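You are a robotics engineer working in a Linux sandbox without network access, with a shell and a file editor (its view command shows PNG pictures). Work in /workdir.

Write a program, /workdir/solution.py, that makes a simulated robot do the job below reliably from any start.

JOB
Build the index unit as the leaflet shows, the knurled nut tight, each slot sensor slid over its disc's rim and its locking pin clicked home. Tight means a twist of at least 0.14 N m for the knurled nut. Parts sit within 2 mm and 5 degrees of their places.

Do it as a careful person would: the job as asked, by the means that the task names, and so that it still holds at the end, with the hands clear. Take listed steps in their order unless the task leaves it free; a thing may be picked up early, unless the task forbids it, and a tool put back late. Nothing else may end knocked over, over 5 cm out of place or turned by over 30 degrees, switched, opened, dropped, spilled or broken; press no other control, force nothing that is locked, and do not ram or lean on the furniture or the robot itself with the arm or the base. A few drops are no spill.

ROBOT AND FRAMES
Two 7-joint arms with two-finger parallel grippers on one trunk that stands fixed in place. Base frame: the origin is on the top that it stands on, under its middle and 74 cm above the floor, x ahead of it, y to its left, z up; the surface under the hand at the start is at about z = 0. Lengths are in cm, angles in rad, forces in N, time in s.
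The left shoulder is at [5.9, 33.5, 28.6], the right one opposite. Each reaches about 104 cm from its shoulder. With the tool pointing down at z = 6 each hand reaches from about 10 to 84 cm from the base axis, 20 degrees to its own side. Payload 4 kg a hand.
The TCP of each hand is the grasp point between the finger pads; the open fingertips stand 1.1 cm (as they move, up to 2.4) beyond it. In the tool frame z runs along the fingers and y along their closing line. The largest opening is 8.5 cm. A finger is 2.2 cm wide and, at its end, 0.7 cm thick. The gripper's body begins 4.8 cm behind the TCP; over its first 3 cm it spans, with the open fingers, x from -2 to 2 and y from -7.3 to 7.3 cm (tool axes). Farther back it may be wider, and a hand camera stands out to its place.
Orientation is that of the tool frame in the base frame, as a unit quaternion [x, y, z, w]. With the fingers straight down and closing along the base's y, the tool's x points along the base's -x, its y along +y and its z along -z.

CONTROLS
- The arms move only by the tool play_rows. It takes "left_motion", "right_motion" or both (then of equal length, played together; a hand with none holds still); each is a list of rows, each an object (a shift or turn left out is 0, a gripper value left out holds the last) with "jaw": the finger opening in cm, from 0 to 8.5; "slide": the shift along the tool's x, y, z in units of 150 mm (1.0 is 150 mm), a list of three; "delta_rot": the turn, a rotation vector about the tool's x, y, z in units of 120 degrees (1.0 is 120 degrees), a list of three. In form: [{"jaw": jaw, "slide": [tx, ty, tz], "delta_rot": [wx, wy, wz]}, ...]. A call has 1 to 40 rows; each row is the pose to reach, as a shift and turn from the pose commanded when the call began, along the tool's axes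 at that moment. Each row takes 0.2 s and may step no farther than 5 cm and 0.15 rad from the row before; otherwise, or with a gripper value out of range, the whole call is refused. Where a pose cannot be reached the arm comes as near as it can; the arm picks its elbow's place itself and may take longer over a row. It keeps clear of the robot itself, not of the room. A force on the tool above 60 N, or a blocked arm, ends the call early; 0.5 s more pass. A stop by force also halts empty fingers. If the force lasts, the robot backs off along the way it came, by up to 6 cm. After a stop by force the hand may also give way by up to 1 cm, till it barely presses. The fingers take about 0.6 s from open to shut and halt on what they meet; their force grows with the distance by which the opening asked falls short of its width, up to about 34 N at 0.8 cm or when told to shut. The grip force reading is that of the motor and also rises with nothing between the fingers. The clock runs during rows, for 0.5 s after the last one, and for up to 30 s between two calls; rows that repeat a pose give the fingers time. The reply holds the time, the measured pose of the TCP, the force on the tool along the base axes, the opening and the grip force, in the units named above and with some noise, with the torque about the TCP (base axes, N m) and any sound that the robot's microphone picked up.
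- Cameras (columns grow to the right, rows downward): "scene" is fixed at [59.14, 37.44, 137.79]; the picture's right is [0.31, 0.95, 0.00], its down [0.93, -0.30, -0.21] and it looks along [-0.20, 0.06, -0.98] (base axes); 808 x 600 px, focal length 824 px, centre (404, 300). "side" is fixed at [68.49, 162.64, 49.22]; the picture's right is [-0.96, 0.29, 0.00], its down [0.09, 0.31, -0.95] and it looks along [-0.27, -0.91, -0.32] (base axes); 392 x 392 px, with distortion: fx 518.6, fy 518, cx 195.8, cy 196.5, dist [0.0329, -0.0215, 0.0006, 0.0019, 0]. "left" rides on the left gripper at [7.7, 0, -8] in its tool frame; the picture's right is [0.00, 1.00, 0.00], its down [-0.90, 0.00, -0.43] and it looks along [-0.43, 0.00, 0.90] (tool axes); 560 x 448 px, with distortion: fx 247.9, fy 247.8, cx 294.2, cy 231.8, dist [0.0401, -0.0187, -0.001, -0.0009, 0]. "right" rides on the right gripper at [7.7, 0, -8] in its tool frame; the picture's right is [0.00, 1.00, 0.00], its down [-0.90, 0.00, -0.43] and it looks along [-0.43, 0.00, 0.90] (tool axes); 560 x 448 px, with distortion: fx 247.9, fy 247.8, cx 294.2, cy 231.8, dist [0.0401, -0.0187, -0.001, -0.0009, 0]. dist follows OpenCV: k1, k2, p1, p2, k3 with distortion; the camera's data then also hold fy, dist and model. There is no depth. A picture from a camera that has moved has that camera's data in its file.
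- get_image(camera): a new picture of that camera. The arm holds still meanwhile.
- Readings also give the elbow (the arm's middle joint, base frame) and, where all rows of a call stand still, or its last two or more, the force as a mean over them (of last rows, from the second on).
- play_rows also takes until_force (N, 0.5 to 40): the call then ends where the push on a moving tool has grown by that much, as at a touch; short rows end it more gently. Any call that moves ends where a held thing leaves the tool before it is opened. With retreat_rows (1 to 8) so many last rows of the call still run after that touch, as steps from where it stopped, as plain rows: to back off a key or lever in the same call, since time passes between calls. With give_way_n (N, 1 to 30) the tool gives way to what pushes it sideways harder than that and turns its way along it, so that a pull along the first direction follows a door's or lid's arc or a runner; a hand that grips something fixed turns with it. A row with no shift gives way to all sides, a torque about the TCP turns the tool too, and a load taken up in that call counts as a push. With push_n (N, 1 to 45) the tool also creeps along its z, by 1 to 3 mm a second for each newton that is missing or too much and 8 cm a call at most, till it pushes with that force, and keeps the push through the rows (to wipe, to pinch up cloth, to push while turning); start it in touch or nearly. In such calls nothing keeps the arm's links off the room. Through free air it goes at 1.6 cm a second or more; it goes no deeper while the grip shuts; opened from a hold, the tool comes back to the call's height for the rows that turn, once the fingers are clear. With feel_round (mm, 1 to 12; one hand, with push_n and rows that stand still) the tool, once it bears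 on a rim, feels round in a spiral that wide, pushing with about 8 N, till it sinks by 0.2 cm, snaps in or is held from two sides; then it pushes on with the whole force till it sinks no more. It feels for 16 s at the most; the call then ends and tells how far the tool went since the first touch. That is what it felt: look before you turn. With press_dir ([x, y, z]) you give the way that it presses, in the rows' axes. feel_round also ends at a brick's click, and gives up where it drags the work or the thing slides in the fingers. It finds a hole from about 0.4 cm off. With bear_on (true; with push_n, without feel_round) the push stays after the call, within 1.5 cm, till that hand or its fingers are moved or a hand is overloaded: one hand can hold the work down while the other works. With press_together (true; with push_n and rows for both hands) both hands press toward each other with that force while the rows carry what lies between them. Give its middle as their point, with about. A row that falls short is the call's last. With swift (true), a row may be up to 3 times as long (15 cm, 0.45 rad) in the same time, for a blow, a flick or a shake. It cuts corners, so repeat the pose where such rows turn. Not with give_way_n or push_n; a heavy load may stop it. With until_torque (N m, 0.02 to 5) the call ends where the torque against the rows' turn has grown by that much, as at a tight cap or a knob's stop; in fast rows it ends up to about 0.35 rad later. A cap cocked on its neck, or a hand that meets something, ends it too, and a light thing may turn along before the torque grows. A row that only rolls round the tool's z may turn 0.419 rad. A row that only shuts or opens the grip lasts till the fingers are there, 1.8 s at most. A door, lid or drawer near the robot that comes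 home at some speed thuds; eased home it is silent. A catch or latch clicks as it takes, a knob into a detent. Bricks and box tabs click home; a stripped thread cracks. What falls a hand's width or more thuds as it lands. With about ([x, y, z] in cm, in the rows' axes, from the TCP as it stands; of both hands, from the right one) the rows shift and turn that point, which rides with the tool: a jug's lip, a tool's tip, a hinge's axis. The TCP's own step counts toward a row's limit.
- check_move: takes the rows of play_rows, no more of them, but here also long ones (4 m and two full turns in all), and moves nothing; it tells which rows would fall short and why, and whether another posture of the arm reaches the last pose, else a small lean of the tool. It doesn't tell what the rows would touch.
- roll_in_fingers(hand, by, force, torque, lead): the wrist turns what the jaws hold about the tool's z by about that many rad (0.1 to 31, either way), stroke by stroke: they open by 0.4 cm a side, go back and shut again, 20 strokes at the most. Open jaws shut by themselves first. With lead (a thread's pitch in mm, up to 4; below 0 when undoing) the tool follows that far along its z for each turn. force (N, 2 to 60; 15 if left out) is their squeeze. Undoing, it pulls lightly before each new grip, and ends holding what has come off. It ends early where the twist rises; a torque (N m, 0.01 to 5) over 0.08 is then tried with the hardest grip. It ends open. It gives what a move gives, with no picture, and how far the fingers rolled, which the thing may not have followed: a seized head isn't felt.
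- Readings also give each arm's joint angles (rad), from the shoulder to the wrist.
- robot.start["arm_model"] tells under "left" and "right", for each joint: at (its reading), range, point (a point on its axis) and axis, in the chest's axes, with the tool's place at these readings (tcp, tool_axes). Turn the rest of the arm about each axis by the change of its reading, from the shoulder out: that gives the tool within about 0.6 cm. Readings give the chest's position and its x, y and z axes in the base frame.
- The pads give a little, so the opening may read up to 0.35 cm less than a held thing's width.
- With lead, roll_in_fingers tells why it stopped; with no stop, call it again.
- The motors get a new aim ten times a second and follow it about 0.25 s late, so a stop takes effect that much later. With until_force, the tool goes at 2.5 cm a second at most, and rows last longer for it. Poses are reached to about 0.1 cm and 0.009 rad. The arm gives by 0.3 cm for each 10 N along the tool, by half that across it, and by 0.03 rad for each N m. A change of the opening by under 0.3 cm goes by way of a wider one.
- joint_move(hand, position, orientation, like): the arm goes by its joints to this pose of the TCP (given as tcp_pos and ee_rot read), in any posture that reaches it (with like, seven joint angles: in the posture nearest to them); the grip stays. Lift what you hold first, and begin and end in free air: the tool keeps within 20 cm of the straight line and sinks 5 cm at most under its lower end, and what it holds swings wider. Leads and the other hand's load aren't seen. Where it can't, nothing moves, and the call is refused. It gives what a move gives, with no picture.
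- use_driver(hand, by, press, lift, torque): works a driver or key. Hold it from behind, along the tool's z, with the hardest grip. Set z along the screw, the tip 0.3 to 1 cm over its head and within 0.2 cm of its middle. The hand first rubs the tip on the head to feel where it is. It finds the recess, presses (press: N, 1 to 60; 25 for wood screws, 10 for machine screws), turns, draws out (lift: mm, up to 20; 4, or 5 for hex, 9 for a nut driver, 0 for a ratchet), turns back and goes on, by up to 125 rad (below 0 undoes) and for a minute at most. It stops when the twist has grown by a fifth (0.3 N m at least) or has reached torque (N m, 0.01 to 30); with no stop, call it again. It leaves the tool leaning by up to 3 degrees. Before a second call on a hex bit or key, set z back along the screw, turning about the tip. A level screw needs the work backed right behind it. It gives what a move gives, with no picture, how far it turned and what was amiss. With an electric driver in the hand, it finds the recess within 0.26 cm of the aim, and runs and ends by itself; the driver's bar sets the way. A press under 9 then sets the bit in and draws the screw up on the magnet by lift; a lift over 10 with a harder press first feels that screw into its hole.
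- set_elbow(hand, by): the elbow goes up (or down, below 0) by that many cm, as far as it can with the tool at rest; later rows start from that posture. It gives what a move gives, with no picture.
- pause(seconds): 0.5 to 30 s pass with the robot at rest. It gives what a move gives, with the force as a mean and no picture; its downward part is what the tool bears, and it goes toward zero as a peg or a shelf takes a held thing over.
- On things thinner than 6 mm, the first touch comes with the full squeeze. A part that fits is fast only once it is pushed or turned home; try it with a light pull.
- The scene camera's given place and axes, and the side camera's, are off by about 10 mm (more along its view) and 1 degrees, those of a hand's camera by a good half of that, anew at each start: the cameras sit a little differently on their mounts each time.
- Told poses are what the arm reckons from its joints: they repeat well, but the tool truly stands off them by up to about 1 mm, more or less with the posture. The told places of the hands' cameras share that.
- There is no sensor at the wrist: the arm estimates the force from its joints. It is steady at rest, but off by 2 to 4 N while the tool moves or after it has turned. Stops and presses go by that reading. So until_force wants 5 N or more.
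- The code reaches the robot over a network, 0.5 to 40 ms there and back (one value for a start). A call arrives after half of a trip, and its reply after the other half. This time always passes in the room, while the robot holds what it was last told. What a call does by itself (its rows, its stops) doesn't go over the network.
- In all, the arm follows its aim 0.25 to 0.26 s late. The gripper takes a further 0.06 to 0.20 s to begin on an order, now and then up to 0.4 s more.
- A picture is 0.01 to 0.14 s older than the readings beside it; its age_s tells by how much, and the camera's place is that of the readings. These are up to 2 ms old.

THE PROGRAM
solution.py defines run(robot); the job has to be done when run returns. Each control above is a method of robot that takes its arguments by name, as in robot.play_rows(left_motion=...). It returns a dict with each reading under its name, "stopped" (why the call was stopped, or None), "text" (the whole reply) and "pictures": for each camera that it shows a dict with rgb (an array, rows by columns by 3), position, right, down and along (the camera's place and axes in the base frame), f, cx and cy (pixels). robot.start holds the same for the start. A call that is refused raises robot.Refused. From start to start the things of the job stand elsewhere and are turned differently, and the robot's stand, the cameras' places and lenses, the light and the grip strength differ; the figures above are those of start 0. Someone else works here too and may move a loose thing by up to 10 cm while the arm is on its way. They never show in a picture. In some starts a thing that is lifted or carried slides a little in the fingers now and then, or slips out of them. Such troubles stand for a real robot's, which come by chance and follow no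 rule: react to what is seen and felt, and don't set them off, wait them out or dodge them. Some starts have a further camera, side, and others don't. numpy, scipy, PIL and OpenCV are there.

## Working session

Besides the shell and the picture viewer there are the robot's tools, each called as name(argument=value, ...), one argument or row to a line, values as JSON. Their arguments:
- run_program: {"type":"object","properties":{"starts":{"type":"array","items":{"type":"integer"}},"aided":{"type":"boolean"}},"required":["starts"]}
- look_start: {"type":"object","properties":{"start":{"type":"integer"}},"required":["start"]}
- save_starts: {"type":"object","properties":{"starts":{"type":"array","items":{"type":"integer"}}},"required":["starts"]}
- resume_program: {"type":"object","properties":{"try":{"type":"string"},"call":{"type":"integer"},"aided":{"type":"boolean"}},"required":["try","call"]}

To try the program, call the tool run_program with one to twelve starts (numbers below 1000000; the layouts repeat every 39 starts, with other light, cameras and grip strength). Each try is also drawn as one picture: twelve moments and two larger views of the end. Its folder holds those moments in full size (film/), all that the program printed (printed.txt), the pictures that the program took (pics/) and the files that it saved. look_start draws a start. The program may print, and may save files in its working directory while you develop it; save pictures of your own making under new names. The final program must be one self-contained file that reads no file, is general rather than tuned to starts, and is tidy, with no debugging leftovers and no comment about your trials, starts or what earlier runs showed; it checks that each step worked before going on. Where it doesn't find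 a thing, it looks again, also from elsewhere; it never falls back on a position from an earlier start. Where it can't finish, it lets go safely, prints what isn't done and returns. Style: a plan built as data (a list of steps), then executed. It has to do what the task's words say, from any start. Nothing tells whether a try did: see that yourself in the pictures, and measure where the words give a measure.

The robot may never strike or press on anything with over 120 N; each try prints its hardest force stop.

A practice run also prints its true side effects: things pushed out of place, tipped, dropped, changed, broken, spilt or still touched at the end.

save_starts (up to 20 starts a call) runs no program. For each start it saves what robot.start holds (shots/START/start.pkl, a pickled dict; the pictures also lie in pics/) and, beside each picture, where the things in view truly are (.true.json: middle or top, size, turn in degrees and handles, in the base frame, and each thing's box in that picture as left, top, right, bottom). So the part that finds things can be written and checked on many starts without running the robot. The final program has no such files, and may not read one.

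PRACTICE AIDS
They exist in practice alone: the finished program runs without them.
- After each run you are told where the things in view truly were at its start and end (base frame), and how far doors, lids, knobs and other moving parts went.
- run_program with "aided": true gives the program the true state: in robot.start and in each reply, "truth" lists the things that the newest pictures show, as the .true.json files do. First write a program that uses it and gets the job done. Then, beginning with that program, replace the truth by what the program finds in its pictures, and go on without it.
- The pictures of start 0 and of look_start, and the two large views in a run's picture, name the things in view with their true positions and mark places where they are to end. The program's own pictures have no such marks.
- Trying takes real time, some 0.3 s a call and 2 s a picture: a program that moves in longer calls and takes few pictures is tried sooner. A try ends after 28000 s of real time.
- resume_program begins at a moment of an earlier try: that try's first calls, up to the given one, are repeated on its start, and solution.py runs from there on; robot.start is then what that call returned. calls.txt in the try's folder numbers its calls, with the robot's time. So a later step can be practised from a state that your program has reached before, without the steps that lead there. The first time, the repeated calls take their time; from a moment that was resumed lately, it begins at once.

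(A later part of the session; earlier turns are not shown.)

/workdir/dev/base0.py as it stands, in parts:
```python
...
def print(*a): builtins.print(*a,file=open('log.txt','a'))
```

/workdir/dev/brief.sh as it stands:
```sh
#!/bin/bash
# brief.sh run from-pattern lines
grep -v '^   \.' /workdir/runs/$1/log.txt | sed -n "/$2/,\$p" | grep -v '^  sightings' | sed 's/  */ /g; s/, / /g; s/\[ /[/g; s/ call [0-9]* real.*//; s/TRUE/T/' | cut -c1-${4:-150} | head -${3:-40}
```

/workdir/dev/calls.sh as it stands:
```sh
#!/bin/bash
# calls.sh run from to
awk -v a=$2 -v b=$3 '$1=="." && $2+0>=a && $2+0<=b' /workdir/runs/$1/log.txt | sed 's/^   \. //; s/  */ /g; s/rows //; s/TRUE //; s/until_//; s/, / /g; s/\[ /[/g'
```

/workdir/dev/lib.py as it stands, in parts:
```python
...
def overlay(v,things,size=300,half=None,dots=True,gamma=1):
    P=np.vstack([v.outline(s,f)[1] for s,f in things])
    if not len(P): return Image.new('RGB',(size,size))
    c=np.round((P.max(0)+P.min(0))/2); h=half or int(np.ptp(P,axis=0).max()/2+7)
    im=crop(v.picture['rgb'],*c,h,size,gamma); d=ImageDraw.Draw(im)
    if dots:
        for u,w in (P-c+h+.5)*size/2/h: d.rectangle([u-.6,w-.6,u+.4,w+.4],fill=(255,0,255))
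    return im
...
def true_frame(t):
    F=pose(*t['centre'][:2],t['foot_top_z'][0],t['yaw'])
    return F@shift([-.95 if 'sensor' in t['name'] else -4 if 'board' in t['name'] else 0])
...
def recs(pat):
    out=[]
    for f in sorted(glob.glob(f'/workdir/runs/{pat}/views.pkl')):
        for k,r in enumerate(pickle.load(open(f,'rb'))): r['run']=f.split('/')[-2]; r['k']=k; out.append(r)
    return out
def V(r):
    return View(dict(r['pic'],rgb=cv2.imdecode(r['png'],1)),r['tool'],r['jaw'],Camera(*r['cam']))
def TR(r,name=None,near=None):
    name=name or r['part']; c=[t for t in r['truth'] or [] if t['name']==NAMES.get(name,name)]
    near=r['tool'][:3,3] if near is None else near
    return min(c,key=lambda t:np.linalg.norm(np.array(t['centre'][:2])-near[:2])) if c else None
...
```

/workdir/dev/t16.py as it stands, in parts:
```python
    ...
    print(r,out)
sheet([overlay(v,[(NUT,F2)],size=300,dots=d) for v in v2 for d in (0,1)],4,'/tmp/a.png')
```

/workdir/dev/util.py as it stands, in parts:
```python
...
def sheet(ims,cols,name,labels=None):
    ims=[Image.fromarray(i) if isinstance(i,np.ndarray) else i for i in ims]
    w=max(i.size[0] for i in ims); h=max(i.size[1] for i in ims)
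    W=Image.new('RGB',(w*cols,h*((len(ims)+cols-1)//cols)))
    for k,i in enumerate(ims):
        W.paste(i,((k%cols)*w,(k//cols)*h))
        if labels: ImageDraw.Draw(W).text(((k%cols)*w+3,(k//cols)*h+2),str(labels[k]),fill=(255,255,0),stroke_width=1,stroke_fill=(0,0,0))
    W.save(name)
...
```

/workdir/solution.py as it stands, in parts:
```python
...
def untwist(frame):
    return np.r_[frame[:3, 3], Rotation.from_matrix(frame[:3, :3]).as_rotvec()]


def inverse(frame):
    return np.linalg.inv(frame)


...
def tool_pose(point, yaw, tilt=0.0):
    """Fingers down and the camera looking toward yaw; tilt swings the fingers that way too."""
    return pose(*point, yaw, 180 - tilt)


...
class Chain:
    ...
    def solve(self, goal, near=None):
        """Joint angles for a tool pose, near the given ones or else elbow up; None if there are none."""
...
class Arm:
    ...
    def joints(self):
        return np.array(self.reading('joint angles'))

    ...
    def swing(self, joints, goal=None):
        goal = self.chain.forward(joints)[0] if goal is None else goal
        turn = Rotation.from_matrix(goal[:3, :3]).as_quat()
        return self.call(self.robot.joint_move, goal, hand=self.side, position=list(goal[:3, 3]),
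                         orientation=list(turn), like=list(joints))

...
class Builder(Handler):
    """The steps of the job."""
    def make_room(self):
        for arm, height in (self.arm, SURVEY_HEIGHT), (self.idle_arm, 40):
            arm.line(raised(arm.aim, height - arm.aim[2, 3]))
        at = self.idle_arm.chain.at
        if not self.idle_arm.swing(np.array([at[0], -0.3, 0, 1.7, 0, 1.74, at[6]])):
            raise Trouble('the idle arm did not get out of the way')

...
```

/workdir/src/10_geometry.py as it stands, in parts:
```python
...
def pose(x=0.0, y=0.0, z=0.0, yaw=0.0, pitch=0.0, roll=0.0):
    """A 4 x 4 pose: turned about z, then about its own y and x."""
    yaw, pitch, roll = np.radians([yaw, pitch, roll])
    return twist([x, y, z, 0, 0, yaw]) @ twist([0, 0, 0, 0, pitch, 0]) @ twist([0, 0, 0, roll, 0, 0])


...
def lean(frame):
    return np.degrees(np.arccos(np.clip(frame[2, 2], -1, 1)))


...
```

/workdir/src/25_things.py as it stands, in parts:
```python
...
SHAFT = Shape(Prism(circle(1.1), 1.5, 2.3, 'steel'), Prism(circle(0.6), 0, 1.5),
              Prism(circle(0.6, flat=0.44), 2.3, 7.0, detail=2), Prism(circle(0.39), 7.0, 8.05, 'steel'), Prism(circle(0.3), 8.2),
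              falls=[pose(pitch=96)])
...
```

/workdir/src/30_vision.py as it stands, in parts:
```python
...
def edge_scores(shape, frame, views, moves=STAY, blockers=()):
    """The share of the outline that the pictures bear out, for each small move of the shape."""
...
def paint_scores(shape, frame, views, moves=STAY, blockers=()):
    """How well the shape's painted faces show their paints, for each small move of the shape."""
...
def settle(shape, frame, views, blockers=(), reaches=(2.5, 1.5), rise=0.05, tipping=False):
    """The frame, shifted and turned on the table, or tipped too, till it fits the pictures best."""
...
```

run_program(
  starts=[7,17,29,30,31,37,8,2],
  aided=true,
)

```text
start 7: the program ran to its end; ended at 1899 s after 860 calls; force stops 0; side effects: none; picture: runs/041_start7/film.png
truly, at the start (base frame, cm): ball bearing middle [21.0, 32.1, 0.8], turned -47.0 degrees; index shaft middle [41.0, 34.5, 4.1], turned 121.0 degrees; timing pulley middle [39.7, 27.5, 0.9], turned -132.0 degrees; slotted disc middle [38.8, 42.9, 0.6], turned 130.0 degrees; spacer ring middle [34.7, 55.6, 0.5], turned -175.0 degrees; home disc middle [30.2, 49.1, 0.6], turned -123.0 degrees; short slot sensor middle [-0.3, 24.9, 2.8], turned -61.0 degrees; tall slot sensor middle [10.2, 22.5, 3.9], turned -159.0 degrees; knurled nut middle [46.6, 31.1, 0.7], turned 143.0 degrees; locking pin middle [5.7, 11.3, 1.8], turned -71.0 degrees; locking pin middle [19.1, 41.5, 1.8], turned -130.0 degrees; index unit leaflet middle [37.0, 3.1, 13.3], turned -139.0 degrees; shaft board middle [18.0, 8.1, 1.1], turned -135.0 degrees
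truly, at the end (base frame, cm): ball bearing middle [29.0, 26.2, 2.5], turned -78.0 degrees; index shaft middle [29.0, 26.2, 5.9], turned -136.0 degrees; timing pulley middle [29.0, 26.2, 5.0], turned -135.0 degrees; slotted disc middle [29.0, 26.2, 6.5], turned -135.0 degrees; spacer ring middle [29.0, 26.2, 7.5], turned 104.0 degrees; home disc middle [29.0, 26.1, 8.6], turned -136.0 degrees; short slot sensor middle [35.1, 46.2, 2.8], turned 105.0 degrees; tall slot sensor middle [10.2, 22.5, 3.9], turned -159.0 degrees; knurled nut middle [29.0, 26.2, 9.9], turned -132.0 degrees; locking pin middle [5.7, 11.3, 1.8], turned -71.0 degrees; locking pin middle [19.1, 41.5, 1.8], turned -130.0 degrees; index unit leaflet middle [37.0, 3.1, 13.3], turned -139.0 degrees; shaft board middle [18.0, 8.1, 1.1], turned -135.0 degrees
Stopped, since no grip takes the short sensor to its place. Not done: slide the short sensor in; slide the tall sensor in; pin the short sensor; pin the tall sensor; check the notch; check the unit; take the hand away

start 17: the program ran to its end; ended at 265 s after 80 calls; force stops 0; side effects: ix shaft is still touched; picture: runs/041_start17/film.png
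truly, at the start (base frame, cm): ball bearing middle [27.2, 47.3, 0.8], turned -104.0 degrees; index shaft middle [2.7, 24.9, 4.1], turned -15.0 degrees; timing pulley middle [20.0, 32.8, 0.9], turned -4.0 degrees; slotted disc middle [32.4, 57.5, 0.6], turned 105.0 degrees; spacer ring middle [24.3, 37.5, 0.5], turned 105.0 degrees; home disc middle [46.0, 36.9, 0.6], turned -119.0 degrees; short slot sensor middle [3.4, 10.1, 2.8], turned 87.0 degrees; tall slot sensor middle [7.1, 18.6, 3.9], turned 139.0 degrees; knurled nut middle [37.4, 51.8, 0.7], turned 25.0 degrees; locking pin middle [26.3, 34.1, 1.8], turned -126.0 degrees; locking pin middle [24.8, 13.2, 1.8], turned -126.0 degrees; index unit leaflet middle [43.3, 6.0, 13.3], turned -141.0 degrees; shaft board middle [18.0, 8.1, 1.1], turned -135.0 degrees
truly, at the end (base frame, cm): ball bearing middle [29.0, 26.2, 2.5], turned -147.0 degrees; index shaft middle [2.6, 24.9, 38.2], turned -16.0 degrees; timing pulley middle [20.0, 32.8, 0.9], turned -4.0 degrees; slotted disc middle [32.4, 57.5, 0.6], turned 105.0 degrees; spacer ring middle [24.3, 37.5, 0.5], turned 105.0 degrees; home disc middle [46.0, 36.9, 0.6], turned -119.0 degrees; short slot sensor middle [3.4, 10.1, 2.8], turned 87.0 degrees; tall slot sensor middle [7.1, 18.6, 3.9], turned 139.0 degrees; knurled nut middle [37.4, 51.8, 0.7], turned 25.0 degrees; locking pin middle [26.3, 34.1, 1.8], turned -126.0 degrees; locking pin middle [24.8, 13.2, 1.8], turned -126.0 degrees; shaft board middle [18.0, 8.1, 1.1], turned -135.0 degrees
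Stopped, since there is nowhere to put the shaft down. Not done: put the shaft into the bearing; find the shaft's flat; put the pulley on the shaft; put the slotted disc on the shaft; put the spacer on the shaft; put the home disc on the shaft; set the nut on the thread; run the nut down; tighten the nut; turn the notch toward the stripe; slide the short sensor in; slide the tall sensor in; pin the short sensor; pin the tall sensor; check the notch; check the unit; take the hand away

start 29: the program ran to its end; ended at 1128 s after 560 calls; force stops 0; side effects: ix pin0 is still touched; picture: runs/041_start29/film.png
truly, at the start (base frame, cm): ball bearing middle [29.5, 56.5, 0.8], turned 120.0 degrees; index shaft middle [27.6, 48.9, 4.1], turned -118.0 degrees; timing pulley middle [18.3, 31.5, 0.9], turned 12.0 degrees; slotted disc middle [41.5, 29.2, 0.6], turned -162.0 degrees; spacer ring middle [46.8, 44.9, 0.5], turned 119.0 degrees; home disc middle [28.1, 39.4, 0.6], turned 45.0 degrees; short slot sensor middle [2.7, 23.3, 2.8], turned 124.0 degrees; tall slot sensor middle [14.9, 20.0, 3.9], turned 134.0 degrees; knurled nut middle [33.7, 42.4, 0.7], turned 16.0 degrees; locking pin middle [8.8, 19.6, 1.8], turned 172.0 degrees; locking pin middle [32.6, 1.4, 1.8], turned 91.0 degrees; index unit leaflet middle [56.6, 18.6, 13.3], turned -136.0 degrees; shaft board middle [25.1, 15.2, 1.1], turned -135.0 degrees
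truly, at the end (base frame, cm): ball bearing middle [36.1, 33.3, 2.5], turned 67.0 degrees; index shaft middle [36.1, 33.3, 5.9], turned -134.0 degrees; timing pulley middle [36.1, 33.3, 5.0], turned -136.0 degrees; slotted disc middle [36.1, 33.2, 6.5], turned -136.0 degrees; spacer ring middle [36.1, 33.2, 7.5], turned 90.0 degrees; home disc middle [36.1, 33.2, 8.6], turned -136.0 degrees; short slot sensor middle [32.7, 29.9, 4.0], turned -135.0 degrees; tall slot sensor middle [39.4, 36.6, 5.1], turned 45.0 degrees; knurled nut middle [36.1, 33.3, 9.9], turned -175.0 degrees; locking pin middle [8.9, 19.6, 38.1], turned 172.0 degrees; locking pin middle [32.6, 1.4, 1.8], turned 91.0 degrees; shaft board middle [25.1, 15.2, 1.1], turned -135.0 degrees
Stopped, since there is nowhere to put the first pin down. Not done: pin the short sensor; pin the tall sensor; check the notch; check the unit; take the hand away

start 30: the program ran to its end; ended at 1147 s after 565 calls; force stops 0; side effects: none; picture: runs/041_start30/film.png
truly, at the start (base frame, cm): ball bearing middle [47.7, 55.3, 0.8], turned 33.0 degrees; index shaft middle [45.6, 30.3, 4.1], turned -170.0 degrees; timing pulley middle [39.5, 53.1, 0.9], turned -23.0 degrees; slotted disc middle [57.8, 54.7, 0.6], turned 65.0 degrees; spacer ring middle [42.5, 72.9, 0.5], turned 81.0 degrees; home disc middle [64.4, 49.5, 0.6], turned -48.0 degrees; short slot sensor middle [19.9, 12.7, 3.0], turned -173.0 degrees; tall slot sensor middle [33.7, 4.2, 3.9], turned -62.0 degrees; knurled nut middle [50.9, 40.8, 0.7], turned 10.0 degrees; locking pin middle [31.5, 53.9, 1.8], turned 101.0 degrees; locking pin middle [45.8, 37.1, 1.8], turned -76.0 degrees; index unit leaflet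 middle [55.0, 19.5, 13.3], turned -135.0 degrees; shaft board middle [32.2, 22.3, 1.1], turned -135.0 degrees
truly, at the end (base frame, cm): ball bearing middle [43.1, 40.3, 2.5], turned -42.0 degrees; index shaft middle [43.1, 40.3, 5.9], turned -131.0 degrees; timing pulley middle [43.1, 40.3, 5.0], turned -132.0 degrees; slotted disc middle [43.1, 40.3, 6.5], turned -133.0 degrees; spacer ring middle [43.1, 40.3, 7.5], turned 71.0 degrees; home disc middle [43.1, 40.3, 8.6], turned -138.0 degrees; short slot sensor middle [39.8, 37.0, 4.0], turned -135.0 degrees; tall slot sensor middle [46.5, 43.7, 5.1], turned 45.0 degrees; knurled nut middle [43.1, 40.3, 9.9], turned -136.0 degrees; locking pin middle [38.8, 36.0, 2.2], turned 116.0 degrees; locking pin middle [47.5, 44.6, 2.2], turned 14.0 degrees; index unit leaflet middle [55.0, 19.5, 13.3], turned -135.0 degrees; shaft board middle [32.2, 22.3, 1.1], turned -135.0 degrees
The index unit is built.

start 31: the program ran to its end; ended at 2011 s after 391 calls; force stops 0; side effects: none; picture: runs/041_start31/film.png
truly, at the start (base frame, cm): ball bearing middle [50.2, 58.6, 0.8], turned -143.0 degrees; index shaft middle [18.4, 40.4, 4.1], turned -41.0 degrees; timing pulley middle [65.1, 51.2, 0.9], turned 147.0 degrees; slotted disc middle [48.1, 67.8, 0.6], turned 4.0 degrees; spacer ring middle [55.1, 63.5, 0.5], turned -142.0 degrees; home disc middle [58.7, 71.0, 0.6], turned 22.0 degrees; short slot sensor middle [35.5, 43.8, 2.8], turned 111.0 degrees; tall slot sensor middle [39.7, 63.1, 3.9], turned -147.0 degrees; knurled nut middle [37.0, 57.2, 0.7], turned -55.0 degrees; locking pin middle [33.6, 18.9, 1.8], turned -35.0 degrees; locking pin middle [60.9, 46.6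, 0.7], turned 43.0 degrees; index unit leaflet middle [61.2, 26.9, 13.3], turned -136.0 degrees; shaft board middle [39.2, 29.4, 1.1], turned -135.0 degrees
truly, at the end (base frame, cm): ball bearing middle [50.2, 47.4, 2.5], turned -115.0 degrees; index shaft middle [18.4, 40.4, 4.1], turned -41.0 degrees; timing pulley middle [65.1, 51.2, 0.9], turned 147.0 degrees; slotted disc middle [48.1, 67.8, 0.6], turned 4.0 degrees; spacer ring middle [55.1, 63.5, 0.5], turned -142.0 degrees; home disc middle [58.7, 71.0, 0.6], turned 22.0 degrees; short slot sensor middle [35.5, 43.8, 2.8], turned 111.0 degrees; tall slot sensor middle [39.7, 63.1, 3.9], turned -147.0 degrees; knurled nut middle [37.0, 57.2, 0.7], turned -55.0 degrees; locking pin middle [33.6, 18.9, 1.8], turned -35.0 degrees; locking pin middle [60.9, 46.6, 0.7], turned 43.0 degrees; index unit leaflet middle [61.2, 26.9, 13.3], turned -136.0 degrees; shaft board middle [39.2, 29.4, 1.1], turned -135.0 degrees
Stopped, since the shaft is no longer there. Not done: put the shaft into the bearing; find the shaft's flat; put the pulley on the shaft; put the slotted disc on the shaft; put the spacer on the shaft; put the home disc on the shaft; set the nut on the thread; run the nut down; tighten the nut; turn the notch toward the stripe; slide the short sensor in; slide the tall sensor in; pin the short sensor; pin the tall sensor; check the notch; check the unit; take the hand away

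start 37: the program ran to its end; ended at 1086 s after 516 calls; force stops 0; side effects: ix pin1 is still touched; picture: runs/041_start37/film.png
truly, at the start (base frame, cm): ball bearing middle [34.6, 43.5, 0.8], turned 92.0 degrees; index shaft middle [23.0, 25.8, 4.1], turned -93.0 degrees; timing pulley middle [29.1, 37.1, 0.9], turned -81.0 degrees; slotted disc middle [26.7, 49.3, 0.6], turned -15.0 degrees; spacer ring middle [44.4, 31.4, 0.5], turned -16.0 degrees; home disc middle [47.9, 45.9, 0.6], turned 27.0 degrees; short slot sensor middle [28.9, 1.8, 2.8], turned -161.0 degrees; tall slot sensor middle [17.4, 39.8, 3.9], turned 142.0 degrees; knurled nut middle [37.8, 48.2, 0.7], turned 35.0 degrees; locking pin middle [23.2, 3.1, 1.8], turned 2.0 degrees; locking pin middle [2.2, 22.0, 1.8], turned -61.0 degrees; index unit leaflet middle [54.3, 18.3, 13.3], turned -142.0 degrees; shaft board middle [25.1, 15.2, 1.1], turned -135.0 degrees
truly, at the end (base frame, cm): ball bearing middle [36.0, 33.2, 2.5], turned 64.0 degrees; index shaft middle [36.0, 33.2, 5.9], turned -134.0 degrees; timing pulley middle [36.0, 33.2, 5.0], turned -132.0 degrees; slotted disc middle [36.0, 33.2, 6.5], turned -130.0 degrees; spacer ring middle [36.0, 33.2, 7.5], turned -62.0 degrees; home disc middle [36.1, 33.2, 8.6], turned -133.0 degrees; short slot sensor middle [32.7, 29.9, 4.0], turned -135.0 degrees; tall slot sensor middle [39.4, 36.6, 5.1], turned 44.0 degrees; knurled nut middle [36.0, 33.2, 9.9], turned 84.0 degrees; locking pin middle [23.2, 3.1, 1.8], turned 2.0 degrees; locking pin middle [28.1, 26.4, 18.5], turned 47.0 degrees; shaft board middle [25.1, 15.2, 1.1], turned -135.0 degrees; index unit leaflet middle [54.3, 18.3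, 13.3], turned -142.0 degrees
Stopped, since there is nowhere to put the first pin down. Not done: pin the short sensor; pin the tall sensor; check the notch; check the unit; take the hand away

start 8: the program ran to its end; ended at 1408 s after 663 calls; force stops 0; side effects: none; picture: runs/041_start8/film.png
truly, at the start (base frame, cm): ball bearing middle [19.4, 38.4, 0.8], turned 98.0 degrees; index shaft middle [6.3, 18.9, 4.1], turned 29.0 degrees; timing pulley middle [43.5, 47.3, 0.9], turned 86.0 degrees; slotted disc middle [29.3, 56.2, 0.6], turned 146.0 degrees; spacer ring middle [35.7, 62.7, 0.5], turned 158.0 degrees; home disc middle [54.6, 42.0, 0.6], turned -151.0 degrees; short slot sensor middle [43.6, 55.4, 2.8], turned -56.0 degrees; tall slot sensor middle [20.9, 31.4, 3.9], turned 43.0 degrees; knurled nut middle [35.5, 50.0, 0.7], turned 7.0 degrees; locking pin middle [34.8, 22.3, 1.8], turned 101.0 degrees; locking pin middle [38.8, 24.0, 1.8], turned 135.0 degrees; index unit leaflet middle [51.7, 16.0, 13.3], turned -131.0 degrees; shaft board middle [25.1, 15.2, 1.1], turned -135.0 degrees
truly, at the end (base frame, cm): ball bearing middle [36.1, 33.3, 2.5], turned 32.0 degrees; index shaft middle [36.0, 33.3, 5.9], turned -135.0 degrees; timing pulley middle [36.1, 33.3, 5.0], turned -135.0 degrees; slotted disc middle [36.0, 33.3, 6.5], turned -135.0 degrees; spacer ring middle [36.0, 33.3, 7.5], turned -111.0 degrees; home disc middle [36.0, 33.3, 8.6], turned -135.0 degrees; short slot sensor middle [38.5, 47.8, 1.1], turned -47.0 degrees; tall slot sensor middle [20.9, 31.4, 3.9], turned 43.0 degrees; knurled nut middle [36.0, 33.3, 9.9], turned -112.0 degrees; locking pin middle [34.8, 22.3, 1.8], turned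 101.0 degrees; locking pin middle [38.8, 24.0, 1.8], turned 135.0 degrees; index unit leaflet middle [51.7, 16.0, 13.3], turned -131.0 degrees; shaft board middle [25.1, 15.2, 1.1], turned -135.0 degrees
Stopped, since no grip takes the short sensor to its place. Not done: slide the short sensor in; slide the tall sensor in; pin the short sensor; pin the tall sensor; check the notch; check the unit; take the hand away

start 2: the program ran to its end; ended at 1391 s after 641 calls; force stops 1, the hardest at 64 N; side effects: none; picture: runs/041_start2/film.png
truly, at the start (base frame, cm): ball bearing middle [65.5, 50.8, 0.8], turned -15.0 degrees; index shaft middle [52.1, 43.1, 4.1], turned -179.0 degrees; timing pulley middle [48.0, 54.8, 0.9], turned -64.0 degrees; slotted disc middle [31.5, 43.2, 0.6], turned 170.0 degrees; spacer ring middle [55.4, 53.9, 0.5], turned 97.0 degrees; home disc middle [28.2, 54.5, 0.6], turned -90.0 degrees; short slot sensor middle [20.3, 21.5, 2.8], turned -15.0 degrees; tall slot sensor middle [26.7, 33.6, 3.9], turned 32.0 degrees; knurled nut middle [43.9, 60.8, 0.7], turned 89.0 degrees; locking pin middle [26.9, 11.0, 1.8], turned 14.0 degrees; locking pin middle [22.2, 35.1, 1.8], turned 167.0 degrees; index unit leaflet middle [57.1, 22.7, 13.3], turned -136.0 degrees; shaft board middle [32.2, 22.3, 1.1], turned -135.0 degrees
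truly, at the end (base frame, cm): ball bearing middle [43.1, 40.3, 2.5], turned -26.0 degrees; index shaft middle [43.1, 40.3, 5.9], turned -135.0 degrees; timing pulley middle [43.1, 40.3, 5.0], turned -134.0 degrees; slotted disc middle [43.1, 40.3, 6.5], turned -140.0 degrees; spacer ring middle [43.1, 40.3, 7.5], turned 106.0 degrees; home disc middle [43.1, 40.3, 8.6], turned -137.0 degrees; short slot sensor middle [39.8, 37.0, 4.0], turned -135.0 degrees; tall slot sensor middle [46.5, 43.7, 5.1], turned 44.0 degrees; knurled nut middle [43.1, 40.3, 9.9], turned -81.0 degrees; locking pin middle [26.9, 11.0, 1.8], turned 14.0 degrees; locking pin middle [32.9, 38.3, 0.7], turned 60.0 degrees; shaft board middle [32.2, 22.3, 1.1], turned -135.0 degrees; index unit leaflet middle [57.1, 22.7, 13.3], turned -136.0 degrees
Stopped, since the first pin cannot be gripped where it is. Not done: pin the short sensor; pin the tall sensor; check the notch; check the unit; take the hand away
```

```bash
cd /workdir; echo == 17; dev/brief.sh 041_start17 'STEP fit shaft' 12; dev/calls.sh 041_start17 66 82; echo == 29;  dev/brief.sh 041_start29 'STEP fit first' 12; dev/calls.sh 041_start29 550 562; echo == 37;  dev/brief.sh 041_start37 'STEP fit first' 12; dev/calls.sh 041_start37 503 517
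```

```text
== 17
STEP fit shaft
 examine shaft 0.42 [2.65 24.94 0.02] y-1.4 l0.0 (203s)
 search shaft [2.65 24.94 0.02] y-1.4 l0.0 T [2.7 24.9 4.1] y-15.0 t0 z0.0 (203s)
 plan_move [1.97 24.3 5.51] y44 t45 -> [29.89 25.92 7.29] y-195 t45 (1s)
 SHORT [('left hand out of reach approached as far as the arm can' 'row 18 (row 18: joint 6 at its end (1 is at the shoulder); short by 0.5 cm and 0.0
 SHORT [('left hand out of reach approached as far as the arm can' 'row 1 (row 1: joint 6 at its end (1 is at the shoulder); short by 1.8 cm and 0.0 r
 SHORT [('left hand out of reach approached as far as the arm can' 'row 1 (row 1: joint 6 at its end (1 is at the shoulder); short by 1.8 cm and 0.0 r
 SHORT [('left hand out of reach approached as far as the arm can' 'row 1 (row 1: joint 6 at its end (1 is at the shoulder); short by 1.8 cm and 0.0 r
 SHORT [('left hand out of reach approached as far as the arm can' 'row 1 (row 1: joint 6 at its end (1 is at the shoulder); short by 1.8 cm and 0.0 r
END 80 real 646
67 201.1 swing [1.17 21.28 11.63] y-143 t-35 err [-0.02 0.05 -0. ] F [1.2 1.0 -2.7] 0.11 w 4.19 [2.7 24.9 4.1] y-15.0 t0 z0.0 
69 232.1 {'jaw': 2.55} [1.17 21.28 11.63] y-143 t-35 err [-0.02 0.04 -0. ] F [2.7 -1.1 -1.8] 0.3 w 2.59 [2.7 24.9 4.1] y-15.0 t0 z0.0 
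70 234.0 [1.17 21.28 14. ] y-143 t-35 err [0. 0.03 -0.05] F [1.7 1.7 -2.8] 0.01 w 2.59 [2.7 24.9 4.1] y-15.0 t0 z0.0 
71 238.2 swing [-11.62 18.21 21. ] y-230 t0 err [-0.01 -0.01 0.03] F [1.0 -0.6 -3.4] 0.06 w 2.59 [2.7 24.9 4.1] y-15.0 t0 z0.0 
72 243.7 swing [1.97 24.3 13.07] y44 t45 err [-0. 0.01 0. ] F [0.7 -4.9 -4.9] 0.71 w 2.59 [2.7 24.9 4.1] y-15.0 t0 z0.0 
74 247.6 {'force': 10} [1.88 24.41 5.5 ] y34 t45 err [0.03 0.01 -0.04] F [-2.1 2.5 -0.3] -0.35 w 2.59 [2.7 24.9 4.1] y-15.0 t0 z0.0 
75 248.6 {'jaw': 0.0} [1.88 24.41 5.5 ] y34 t45 err [0.02 0.01 -0.04] F [-1.4 3.2 -0.9] -0.42 w 1.22 [2.6 24.9 4.1] y-15.0 t0 z0.0 
76 253.4 [1.88 24.41 44. ] y34 t45 err [-0.02 -0.03 -4.4 ] F [-0.2 0.8 -1.2] -0.37 w 1.22 [2.6 24.9 38.2] y-15.0 t0 z34.1 
77 255.3 [1.86 24.38 45. ] y34 t45 err [-0. 0.01 -5.4 ] F [0.8 0.4 -1.7] -0.34 w 1.22 [2.6 24.9 38.2] y-15.0 t0 z34.1 
78 258.4 [1.86 24.39 45. ] y34 t45 err [0. 0. -5.4] F [-0.5 1.1 -0.1] -0.46 w 1.22 [2.6 24.9 38.2] y-15.0 t0 z34.1 
79 261.5 [1.86 24.39 45. ] y34 t45 err [0. 0. -5.4] F [0.9 1.3 -1.2] -0.4 w 1.22 [2.6 24.9 38.2] y-15.0 t0 z34.1 
80 264.9 [1.86 24.39 45. ] y34 t45 err [0. 0. -5.4] F [-0.1 0.6 -1.8] -0.36 w 1.22 [2.6 24.9 38.2] y-16.0 t0 z34.1 
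== 29
STEP fit first pin
 examine first pin 0.70 [8.85 19.59 0.03] y0.0 l0.0 (9s)
 search first pin [8.85 19.59 0.03] y0.0 l0.0 T [8.8 19.6 1.8] y172.0 t0 z0.0 (9s)
 plan_move [9.51 18.93 4.62] y-45 t-45 -> [31.29 28.14 4.99] y-120 t-45 (4s)
END 560 real 1826
551 1118.3 {'force': 10} [9.51 18.91 4.64] y-45 t-45 err [0.02 0.03 0.02] F [-1.3 -1.6 0.9] 0.01 w 2.93 [8.8 19.6 1.8] y172.0 t0 z0.0 
552 1119.5 {'jaw': 0.0} [9.51 18.91 4.64] y-45 t-45 err [0.02 0.04 0.02] F [-1.5 -1.5 0.8] -0.02 w 1.48 [8.8 19.6 1.8] y172.0 t1 z0.0 
553 1121.3 [9.51 18.91 16. ] y-45 t-45 err [0.03 0.04 -0.05] F [-1.4 -0.7 -1.6] -0.3 w 1.48 [8.8 19.6 13.1] y172.0 t1 z11.3 
554 1121.3 swing [31.31 28.14 16. ] y-120 t-45 err [-21.77 -9.19 -0.05] F [-1.4 -0.7 -1.6] -0.3 w 1.48 [8.8 19.6 13.1] y172.0 t1 z11.3 
555 1123.6 [9.51 18.91 32. ] y-45 t-45 err [0. -0.02 -0.01] F [-1.9 -0.6 -1.1] -0.36 w 1.48 [8.8 19.5 29.2] y172.0 t1 z27.3 
556 1123.6 swing [31.31 28.14 32. ] y-120 t-45 err [-21.8 -9.25 -0.01] F [-1.9 -0.6 -1.1] -0.36 w 1.48 [8.8 19.5 29.2] y172.0 t1 z27.3 
557 1123.6 swing [31.31 28.14 14. ] y-120 t-45 err [-21.8 -9.25 17.99] F [-1.9 -0.6 -1.1] -0.36 w 1.48 [8.8 19.5 29.2] y172.0 t1 z27.3 
558 1127.5 [9.51 18.91 41. ] y-45 t-45 err [0.05 0.03 -0.01] F [-1.6 -0.8 -1.4] -0.18 w 1.48 [8.9 19.6 38.2] y172.0 t1 z36.4 
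559 1127.5 swing [19.59 18.72 33.29] y-263 t39 err [-10.03 0.22 7.7 ] F [-1.6 -0.8 -1.4] -0.18 w 1.48 [8.9 19.6 38.2] y172.0 t1 z36.4 
560 1127.5 swing [18.69 19.56 20.1 ] y-255 t39 err [-9.13 -0.62 20.89] F [-1.6 -0.8 -1.4] -0.18 w 1.48 [8.9 19.6 38.2] y172.0 t1 z36.4 
== 37
STEP fit first pin
 examine first pin 0.64 [2.19 22.07 -0.01] y-0.0 l0.0 (12s)
 search first pin [2.19 22.07 -0.01] y-0.0 l0.0 T [2.2 22.0 1.8] y-61.0 t0 z0.0 (12s)
 plan_move [2.85 21.41 4.57] y-45 t-45 -> [31.22 28.08 4.99] y-120 t-45 (2s)
END 516 real 1810
503 1063.7 [2.85 21.41 8.57] y-45 t-45 err [-0.01 0.03 0.01] F [-1.4 -2.9 -0.9] -0.69 w 2.92 [2.2 22.0 1.8] y-61.0 t0 z0.0 
505 1066.2 {'force': 10} [2.85 21.42 4.53] y-45 t-45 err [0. 0.02 -0.03] F [0.9 0.1 0.8] 0.16 w 2.92 [2.2 22.0 1.8] y-61.0 t0 z0.0 
506 1067.3 {'jaw': 0.0} [2.85 21.42 4.53] y-45 t-45 err [-0.01 0.03 -0.03] F [0.9 -0.2 0.5] 0.12 w 1.44 [2.2 22.0 1.8] y-61.0 t1 z0.0 
507 1069.1 [2.85 21.42 16. ] y-45 t-45 err [-0.04 0.04 0. ] F [1.6 -0.5 -0.7] 0.23 w 1.44 [2.2 22.0 13.3] y-61.0 t1 z11.5 
508 1069.1 swing [31.24 28.11 16. ] y-120 t-45 err [-28.43 -6.65 0. ] F [1.6 -0.5 -0.7] 0.23 w 1.44 [23.2 3.1 1.8] y2.0 t0 z0.0 
509 1071.1 [2.85 21.42 29. ] y-45 t-45 err [0. 0.01 -0.03] F [1.7 0.8 -1.7] 0.19 w 1.44 [2.2 22.0 26.4] y-61.0 t1 z24.5 
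510 1071.1 swing [31.24 28.11 29. ] y-120 t-45 err [-28.39 -6.68 -0.03] F [1.7 0.8 -1.7] 0.19 w 1.44 [23.2 3.1 1.8] y2.0 t0 z0.0 
511 1071.1 swing [31.24 28.11 14. ] y-120 t-45 err [-28.39 -6.68 14.97] F [1.7 0.8 -1.7] 0.19 w 1.44 [23.2 3.1 1.8] y2.0 t0 z0.0 
512 1076.3 [2.85 21.42 41. ] y-45 t-45 err [-0.01 0.01 -0.01] F [0.2 0.9 -1.9] 0.11 w 1.44 [2.2 22.0 38.4] y-61.0 t1 z36.5 
513 1076.3 swing [16.92 23.06 35.75] y-261 t36 err [-14.08 -1.63 5.24] F [0.2 0.9 -1.9] 0.11 w 1.44 [2.2 22.0 38.4] y-61.0 t1 z36.5 
514 1082.5 swing [9.86 15.05 23.96] y12 t-21 err [0.05 -0.02 0. ] F [0.4 1.7 0.2] 0.39 w 1.44 [9.8 16.1 21.4] y-13.0 t32 z19.4 
515 1085.8 swing [27.6 25.15 21. ] y70 t0 err [0.01 0.06 0.01] F [0.6 1.3 -0.2] 0.2 w 1.44 [28.1 26.4 18.5] y47.0 t45 z16.6 
516 1085.8 swing [31.24 28.11 11. ] y-120 t-45 err [-3.63 -2.9 10.01] F [0.6 1.3 -0.2] 0.2 w 1.44 [28.1 26.4 18.5] y47.0 t45 z16.6 
```

```bash
cd /workdir && tail -12 runs/041_start29/calls.txt | cut -c1-400; for r in 7 8 2 31 30; do grep END runs/041_start$r/log.txt; done
```

```text
544 1107.7 s play_rows
545 1107.7 s get_image
546 1110.0 s joint_move
547 1110.1 s get_image
548 1114.1 s play_rows
549 1116.0 s joint_move
550 1116.0 s get_image
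551 1118.3 s play_rows
552 1119.5 s play_rows
553 1121.3 s play_rows
554 1123.6 s play_rows
555 1127.5 s play_rows
END 860 real 3229
END 663 real 2263
END 641 real 2216
END 391 real 5028
END 565 real 1821
```

```bash
cd /workdir && echo == 31; dev/brief.sh 041_start31 'STEP fit shaft' 22 130; echo == 7; dev/brief.sh 041_start7 'STEP fit short' 18 130; echo == 8; dev/brief.sh 041_start8 'STEP fit short' 26 130;  echo == 2; dev/brief.sh 041_start2 'STEP fit first' 16 130
```

```text
== 31
STEP fit shaft
 examine shaft 0.22 [18.87 40.18 -0. ] y-2.2 l0.0 (174s)
 examine shaft 0.11 [42.11 57.97 7.66] y-64.9 l95.5 (84s)
 examine shaft 0.12 [38.28 21.5 4.56] y-84.7 l107.9 (78s)
 examine shaft 0.20 [71.12 49.57 3.94] y43.1 l96.0 (47s)
 examine shaft 0.20 [69.09 47.77 3.88] y43.2 l96.0 (51s)
 examine shaft 0.20 [63.42 42.19 3.96] y42.6 l96.0 (60s)
 examine shaft 0.17 [70.68 49.25 3.94] y42.8 l96.0 (58s)
 examine shaft 0.09 [48.57 87.16 1.43] y149.4 l89.8 (62s)
 examine shaft 0.22 [69.31 48.09 3.92] y43.3 l96.0 (62s)
 examine shaft 0.25 [51.01 48.09 2.63] y-136.6 l96.0 (68s)
 examine shaft 0.22 [42.93 18.89 7.18] y-132.2 l96.0 (37s)
 examine shaft 0.09 [14.1 -1.82 1.33] y-137.3 l96.0 (62s)
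 examine shaft 0.21 [42.95 19.2 6.47] y-136.8 l96.0 (58s)
 examine shaft 0.22 [42.82 19.29 6.54] y-138.3 l96.0 (34s)
 examine shaft 0.16 [-3.72 20.87 1.31] y41.6 l96.0 (80s)
 examine shaft 0.10 [3.08 28.41 5.86] y51.8 l96.0 (59s)
 examine shaft 0.10 [21.46 4.99 1.33] y-132.0 l96.0 (80s)
 examine shaft 0.22 [46.26 25.09 3.29] y46.5 l96.0 (64s)
 examine shaft 0.22 [43.07 20.41 5.48] y133.5 l89.9 (48s)
 examine shaft 0.13 [30.05 66.46 0.89] y134.9 l90.0 (77s)
 TROUBLE the shaft was not found
== 7
STEP fit short sensor
 examine short sensor 0.65 [-0.76 25.71 -0.03] y-60.9 l0.0 (72s)
 search short sensor [-0.76 25.71 -0.03] y-60.9 l0.0 T [-0.3 24.9 2.8] y-61.0 t0 z0.0 (72s)
 plan_move [-1.63 25.86 5.99] y29 t32 -> [31.92 40.66 6.02] y-165 t32 RELAY (2s)
 held_pose [0.02 0. -0.08] 0.8 was [31.13 41. 1.51] y105.1 l0.1 T [30.9 42.0 4.4] y105.0 t0 z1.5 (0s)
 lower gap 0.04 (3s)
 move False T [30.8 41.9 2.8] y105.0 t0 z0.0 (141s)
 examine short sensor 0.64 [31.05 40.94 -0.03] y105.4 l0.0 (11s)
 search short sensor [31.05 40.94 -0.03] y105.4 l0.0 T [30.8 41.9 2.8] y105.0 t0 z0.0 (11s)
 plan_move [31.19 40.41 5.77] y-165 t0 -> [35.49 44.72 5.8 ] y-165 t0 RELAY (8s)
 held_pose [-0.02 -0. -0.07] -0.2 was [35.27 45.24 1.46] y105.1 l0.1 T [35.0 46.2 4.4] y105.0 t0 z1.5 (0s)
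 lower gap -0.01 (5s)
 move False T [35.1 46.2 2.8] y105.0 t0 z0.0 (51s)
 examine short sensor 0.63 [35.39 45.3 -0.05] y105.0 l0.0 (9s)
 search short sensor [35.39 45.3 -0.05] y105.0 l0.0 T [35.1 46.2 2.8] y105.0 t0 z0.0 (9s)
 plan_move [35.53 44.77 5.76] y-165 t0 -> [31.25 40.48 5.8 ] y-165 t0 RELAY (10s)
 held_pose [-0.02 0. -0.05] -0.3 was [31.09 40.99 1.52] y105.0 l0.1 T [30.8 41.9 4.4] y105.0 t0 z1.6 (0s)
 lower gap -0.00 (5s)
== 8
STEP fit short sensor
 examine short sensor 0.72 [43.11 56.24 -0.03] y-56.4 l0.0 (12s)
 search short sensor [43.11 56.24 -0.03] y-56.4 l0.0 T [43.6 55.4 2.8] y-56.0 t0 z0.0 (12s)
 plan_move [43.61 55.49 5.77] y-56 t0 -> [32.79 29.98 7. ] y-135 t0 (1s)
 TROUBLE the arm was stopped on its way: stopped (left hand): the held thing left the tool; the commanded pose is now the measured
STEP fit short sensor
 examine short sensor 0.02 [38.43 28.63 8.89] y-23.9 l75.3 (12s)
 examine short sensor 0.62 [41.81 54.93 3.46] y162.3 l123.7 (16s)
 search short sensor [41.81 54.93 3.46] y162.3 l123.7 T [43.6 54.3 1.1] y162.0 t123 z-2.6 (100s)
 plan_move [45.67 53.7 2.92] y-198 t0 -> [39.67 48.89 3.57] y-153 t0 RELAY (14s)
 TROUBLE the arm was stopped on its way: stopped (left hand): the held thing left the tool; the commanded pose is now the measured
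STEP fit short sensor
 examine short sensor 0.62 [37.1 51.05 3.45] y-168.6 l123.7 (7s)
 search short sensor [37.1 51.05 3.45] y-168.6 l123.7 T [38.9 51.4 1.1] y-168.0 t123 z-2.6 (7s)
 plan_move [41.07 51.85 2.92] y-169 t0 -> [35.44 44.61 3.57] y-154 t0 RELAY (15s)
 held_pose [0.01 0. -0.02] -0.3 was [31.84 42.82 5.62] y-153.2 l123.9 T [33.5 43.6 3.3] y-152.0 t124 z-0.5 (0s)
 lower gap -0.51 (3s)
 move False T [33.5 43.6 1.1] y-153.0 t123 z-2.6 (47s)
 examine short sensor 0.57 [31.81 42.8 3.46] y-153.6 l123.7 (8s)
 search short sensor [31.81 42.8 3.46] y-153.6 l123.7 T [33.5 43.6 1.1] y-153.0 t123 z-2.6 (8s)
 plan_move [35.44 44.6 2.92] y-154 t0 -> [39.82 48.44 3.57] y-168 t0 RELAY (10s)
 held_pose [0.04 -0. -0.06] -1.0 was [35.86 47.63 5.61] y-168.5 l123.7 T [37.7 48.0 3.3] y-168.0 t123 z-0.4 (0s)
 lower gap -0.50 (4s)
 move False T [37.7 48.0 1.1] y-169.0 t123 z-2.6 (41s)
 examine short sensor 0.56 [35.93 47.65 3.43] y-169.0 l123.7 (7s)
 search short sensor [35.93 47.65 3.43] y-169.0 l123.7 T [37.7 48.0 1.1] y-169.0 t123 z-2.6 (7s)
== 2
STEP fit first pin
 examine first pin 0.73 [22.2 35.16 0.01] y-0.1 l0.0 (13s)
 search first pin [22.2 35.16 0.01] y-0.1 l0.0 T [22.2 35.1 1.8] y167.0 t0 z0.0 (13s)
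 plan_move [22.68 35.29 4.77] y-165 t22 -> [38.54 35.58 5.15] y60 t22 (1s)
 TROUBLE the arm was stopped on its way: stopped (left hand): the held thing left the tool; the commanded pose is now the measured
STEP fit first pin
 examine first pin 0.34 [31.08 38.91 0.69] y-31.2 l88.0 (12s)
 examine first pin 0.41 [31.3 39.23 0.69] y-31.5 l88.0 (18s)
 search first pin [31.3 39.23 0.69] y-31.5 l88.0 T [32.9 38.3 0.7] y60.0 t88 z-0.4 (30s)
 TROUBLE the first pin cannot be gripped where it is
STEP fit first pin
 examine first pin 0.34 [31.24 39.04 0.71] y-53.1 l84.8 (19s)
 search first pin [31.24 39.04 0.71] y-53.1 l84.8 T [32.9 38.3 0.7] y60.0 t88 z-0.4 (19s)
 TROUBLE the first pin cannot be gripped where it is
STEP fit first pin
 examine first pin 0.42 [31.23 39.27 0.71] y-32.0 l88.0 (20s)
```

```bash
cd /workdir && cat > dev/t18.py <<'E'
from lib import *
R=recs('041_start31'); c=[r for r in R if r['part']=='shaft'][:2]; t=TR(c[0]); F=true_frame(t); vs=[V(r) for r in c]
print([r['tool'][:3,3] for r in c],[lean(r['tool']) for r in c],c[0]['things'].get('shaft')[:3,3])
G=settle(SHAFT,F,vs); print(G[:3,3],edge_scores(SHAFT,G,vs),paint_scores(SHAFT,G,vs),[edge_scores(SHAFT,G,[v]) for v in vs])
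G0=settle(SHAFT,pose(*F[:3,3]),vs); print(G0[:3,3],edge_scores(SHAFT,G0,vs))
sheet([Image.fromarray(v.picture['rgb']).resize((300,300)) for v in vs]+[overlay(v,[(SHAFT,G)],size=300) for v in vs],4,'/tmp/a.png')
E
python3 dev/t18.py; grep -A3 'STEP fit short' runs/037_start7/log.txt | head -0; grep -E 'STEP fit|plan_move' runs/037_start7/log.txt | grep -A2 'fit short' | cut -c1-120; cat dev/mock.py dev/all.sh
```

```text
[array([24.21, 40.39, 12.15]), array([15.5 , 45.3 , 12.08])] [np.float64(160.15518220338913), np.float64(160.11484537254213)] [18.368 40.352 -0.019]
[18.415 40.365 -0.002] [0.541] [0.954] [array([0.601]), array([0.471])]
[18.387 40.329  0.008] [0.38]
STEP fit short sensor call 422 real 1460
  plan_move [-0.42 25.03  6.67] y-241 t45 -> [25.83 22.99  7.88] y45 t45  (0s)
STEP fit tall sensor call 447 real 1524
from lib import *
import lib
NAMES={'bearing':'ball bearing','shaft':'index shaft','pulley':'timing pulley','spacer':'spacer ring','nut':'knurled nut','short sensor':'short slot sensor','tall sensor':'tall slot sensor','first pin':'locking pin','second pin':'locking pin'}
class R:
    Refused=KeyError
    def __init__(s,i): s.start=pickle.load(open(f'/workdir/shots/{i}/start.pkl','rb')); s.n=0
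    def play_rows(s): pass
    joint_move=play_rows
def call(self,control,goal,**k):
    self.aim=goal; self.robot.n+=1; self.reply=dict(self.reply); return True
Arm.call=call; Arm.view=lambda *a:None
def grip(self,j): self.reply['left_gripper_width']=j
Arm.grip=grip
Arm.joints=lambda s:s.chain.solve(s.aim)
def tl(F): return int(round(np.degrees(np.arcsin(-F[2,0]))))
def world(i):
    b=Builder(R(i)); B=b.bench; L=layout(i); g=lambda n:[t for t in L if t['name']==n]
    b.make_room(); B.survey()
    bd=g('shaft board')[0]; P=pose(36,33.2,0,-135) if i in(26,35) else pose(bd['centre'][0]+10.9,bd['centre'][1]+18,0,-135)
    lf=(g('index unit leaflet')+[dict(centre=[62,26],yaw=-135)])[0]
    B.things.update(plate=(PLATE,P),leaflet=(EASEL,pose(*lf['centre'][:2],0,lf['yaw'])@pose(0,-9.65,.4,roll=60)))
    if i==35: B.things['leaflet']=EASEL,pose(49.19,22.93,.4,-141.4,roll=60)
    n=len([B.view_from(t) for t in [B.vantage(P[:3,3],*l) for l in CALIBRATION] if B.can_stand(t)])
    B.things['board']=BOARD,true_frame(bd)@pose(-.4)
    for p in PARTS:
        ts=g(NAMES.get(p.name,p.name))
        if len(ts)<=(p.name=='second pin'): continue
        t=ts[p.name=='second pin']; F=true_frame(t)
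        if t['tilt']>45: F=pose(*t['centre'][:2],0,t['yaw']+90)@pose(-1.8,0,.66,pitch=88)
        B.things[p.name]=p.shape,F
    return b,n
def one(b,p):
    B=b.bench; o=''
    for rep in range(4):
        F=B.frame(p.name); B.view_over(apply(F,[0,0,p.shape.height/2]),14+p.shape.height/2)
        try: (g,w),pl,d=b.plan_move(p)
        except Trouble: raise Trouble(o+'NOGRIP')
        hold=inverse(g)@F; b.arm.grip(w+1.4); o+=f"{tl(g)}"+('' if p.kind!='sensor' else 'x%.0f'%(10*(inverse(F)@g@pose(z=fingertip(w)-PAD))[0,3]))+('' if d else 'R')
        up=lambda T,F:raised(T,apply(F,p.shape.points)[:,2].max()+5-T[2,3])
        B.travel(up(g,F)); b.arm.aim=g; b.arm.grip(w); del B.things[p.name]; b.hold=hold
        b.carry(p,raised(pl@pose(RUN_IN*(d and p.kind=='sensor')),p.entry*d))
        B.things[p.name]=p.shape,raised(pl,-.75*(d and p.kind=='nut')); b.arm.grip(w+1); b.arm.aim=up(pl@inverse(hold),pl)
        if d: return o
    raise Trouble(o+'LOOP')
if __name__=='__main__':
  for i in map(int,sys.argv[1:]):
    t0=time.time(); b,n=world(i); out=[]
    for p in PARTS:
        if p.name not in b.bench.things: out.append('?'); b.bench.things[p.name]=p.shape,b.plate()@p.seat; continue
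        if p.name=='pulley': b.flat=(i*77)%360
        try: out.append(one(b,p))
        except Trouble as e: out.append(f'[{p.name}:{e}]'); b.bench.load=b.bench.load[:0]; b.bench.things[p.name]=p.shape,b.plate()@p.seat; b.arm.aim=tool_pose([40,45,30],180)
    print(i,f'c{n}',*out,f'{time.time()-t0:.0f}s',flush=True)
#!/bin/bash
export OMP_NUM_THREADS=1 OPENBLAS_NUM_THREADS=1
cd /workdir/dev
python3 $1 $(seq 0 19) > /tmp/a.txt 2>&1 & python3 $1 $(seq 20 38) > /tmp/b.txt 2>&1; wait; cat /tmp/a.txt /tmp/b.txt
```

View /tmp/a.png

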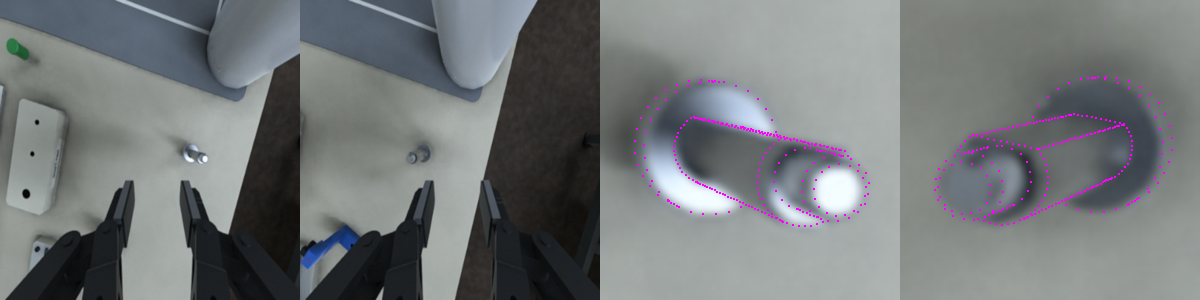

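```bash
cd /workdir && cat src/*.py > solution.py && cat >> solution.py <<'E'
def run(robot):
    np.set_printoptions(suppress=True,precision=2,linewidth=220)
    b=Builder(robot); b.make_room(); a=b.arm; c=a.chain; f=open('log.txt','w')
    print(c.low,c.high,c.hand,file=f)
    for p,yaw,tilt in [([31.3,28.1,25],-120,-45),([31.3,28.1,25],-120,-40),([31.3,28.1,25],-120,-32),([31.3,28.1,25],-135,-45),([31.3,28.1,25],-105,-45),([31.3,28.1,25],-90,-45),([31.3,28.1,25],-60,-45),([31.3,28.1,25],-150,-45),([19.6,18.7,33.3],97,39),([18.7,19.6,20],105,39),([17,23,35.7],99,36)]:
        g=tool_pose(p,yaw,tilt); q=c.solve(g)
        if q is None: print(p,yaw,tilt,'none',file=f); continue
        s=untwist(inverse(a.aim)@g)
        r=robot.check_move(left_motion=[dict(slide=list(s[:3]/15),delta_rot=list(s[3:]/np.radians(120)))])
        print('   check',r['text'][:500],file=f)
        try: a.swing(q,g); print(p,yaw,tilt,'ok',q,a.joints(),file=f)
        except OutOfReach as e: print(p,yaw,tilt,q,e,file=f)
    f.close()
E
```

```text
(no output)
```

run_program(
  starts=[29],
  aided=true,
)

```text
start 29: the program ran to its end; ended at 30 s after 23 calls; force stops 0; side effects: none; picture: runs/042_start29/film.png
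truly, at the start (base frame, cm): ball bearing middle [29.5, 56.5, 0.8], turned 120.0 degrees; index shaft middle [27.6, 48.9, 4.1], turned -118.0 degrees; timing pulley middle [18.3, 31.5, 0.9], turned 12.0 degrees; slotted disc middle [41.5, 29.2, 0.6], turned -162.0 degrees; spacer ring middle [46.8, 44.9, 0.5], turned 119.0 degrees; home disc middle [28.1, 39.4, 0.6], turned 45.0 degrees; short slot sensor middle [2.7, 23.3, 2.8], turned 124.0 degrees; tall slot sensor middle [14.9, 20.0, 3.9], turned 134.0 degrees; knurled nut middle [33.7, 42.4, 0.7], turned 16.0 degrees; locking pin middle [8.8, 19.6, 1.8], turned 172.0 degrees; locking pin middle [32.6, 1.4, 1.8], turned 91.0 degrees; index unit leaflet middle [56.6, 18.6, 13.3], turned -136.0 degrees; shaft board middle [25.1, 15.2, 1.1], turned -135.0 degrees
truly, at the end (base frame, cm): ball bearing middle [29.5, 56.5, 0.8], turned 120.0 degrees; index shaft middle [27.6, 48.9, 4.1], turned -118.0 degrees; timing pulley middle [18.3, 31.5, 0.9], turned 12.0 degrees; slotted disc middle [41.5, 29.2, 0.6], turned -162.0 degrees; spacer ring middle [46.8, 44.9, 0.5], turned 119.0 degrees; home disc middle [28.1, 39.4, 0.6], turned 45.0 degrees; short slot sensor middle [2.7, 23.3, 2.8], turned 124.0 degrees; tall slot sensor middle [14.9, 20.0, 3.9], turned 134.0 degrees; knurled nut middle [33.7, 42.4, 0.7], turned 16.0 degrees; locking pin middle [8.8, 19.6, 1.8], turned 172.0 degrees; locking pin middle [32.6, 1.4, 1.8], turned 91.0 degrees; shaft board middle [25.1, 15.2, 1.1], turned -135.0 degrees
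```

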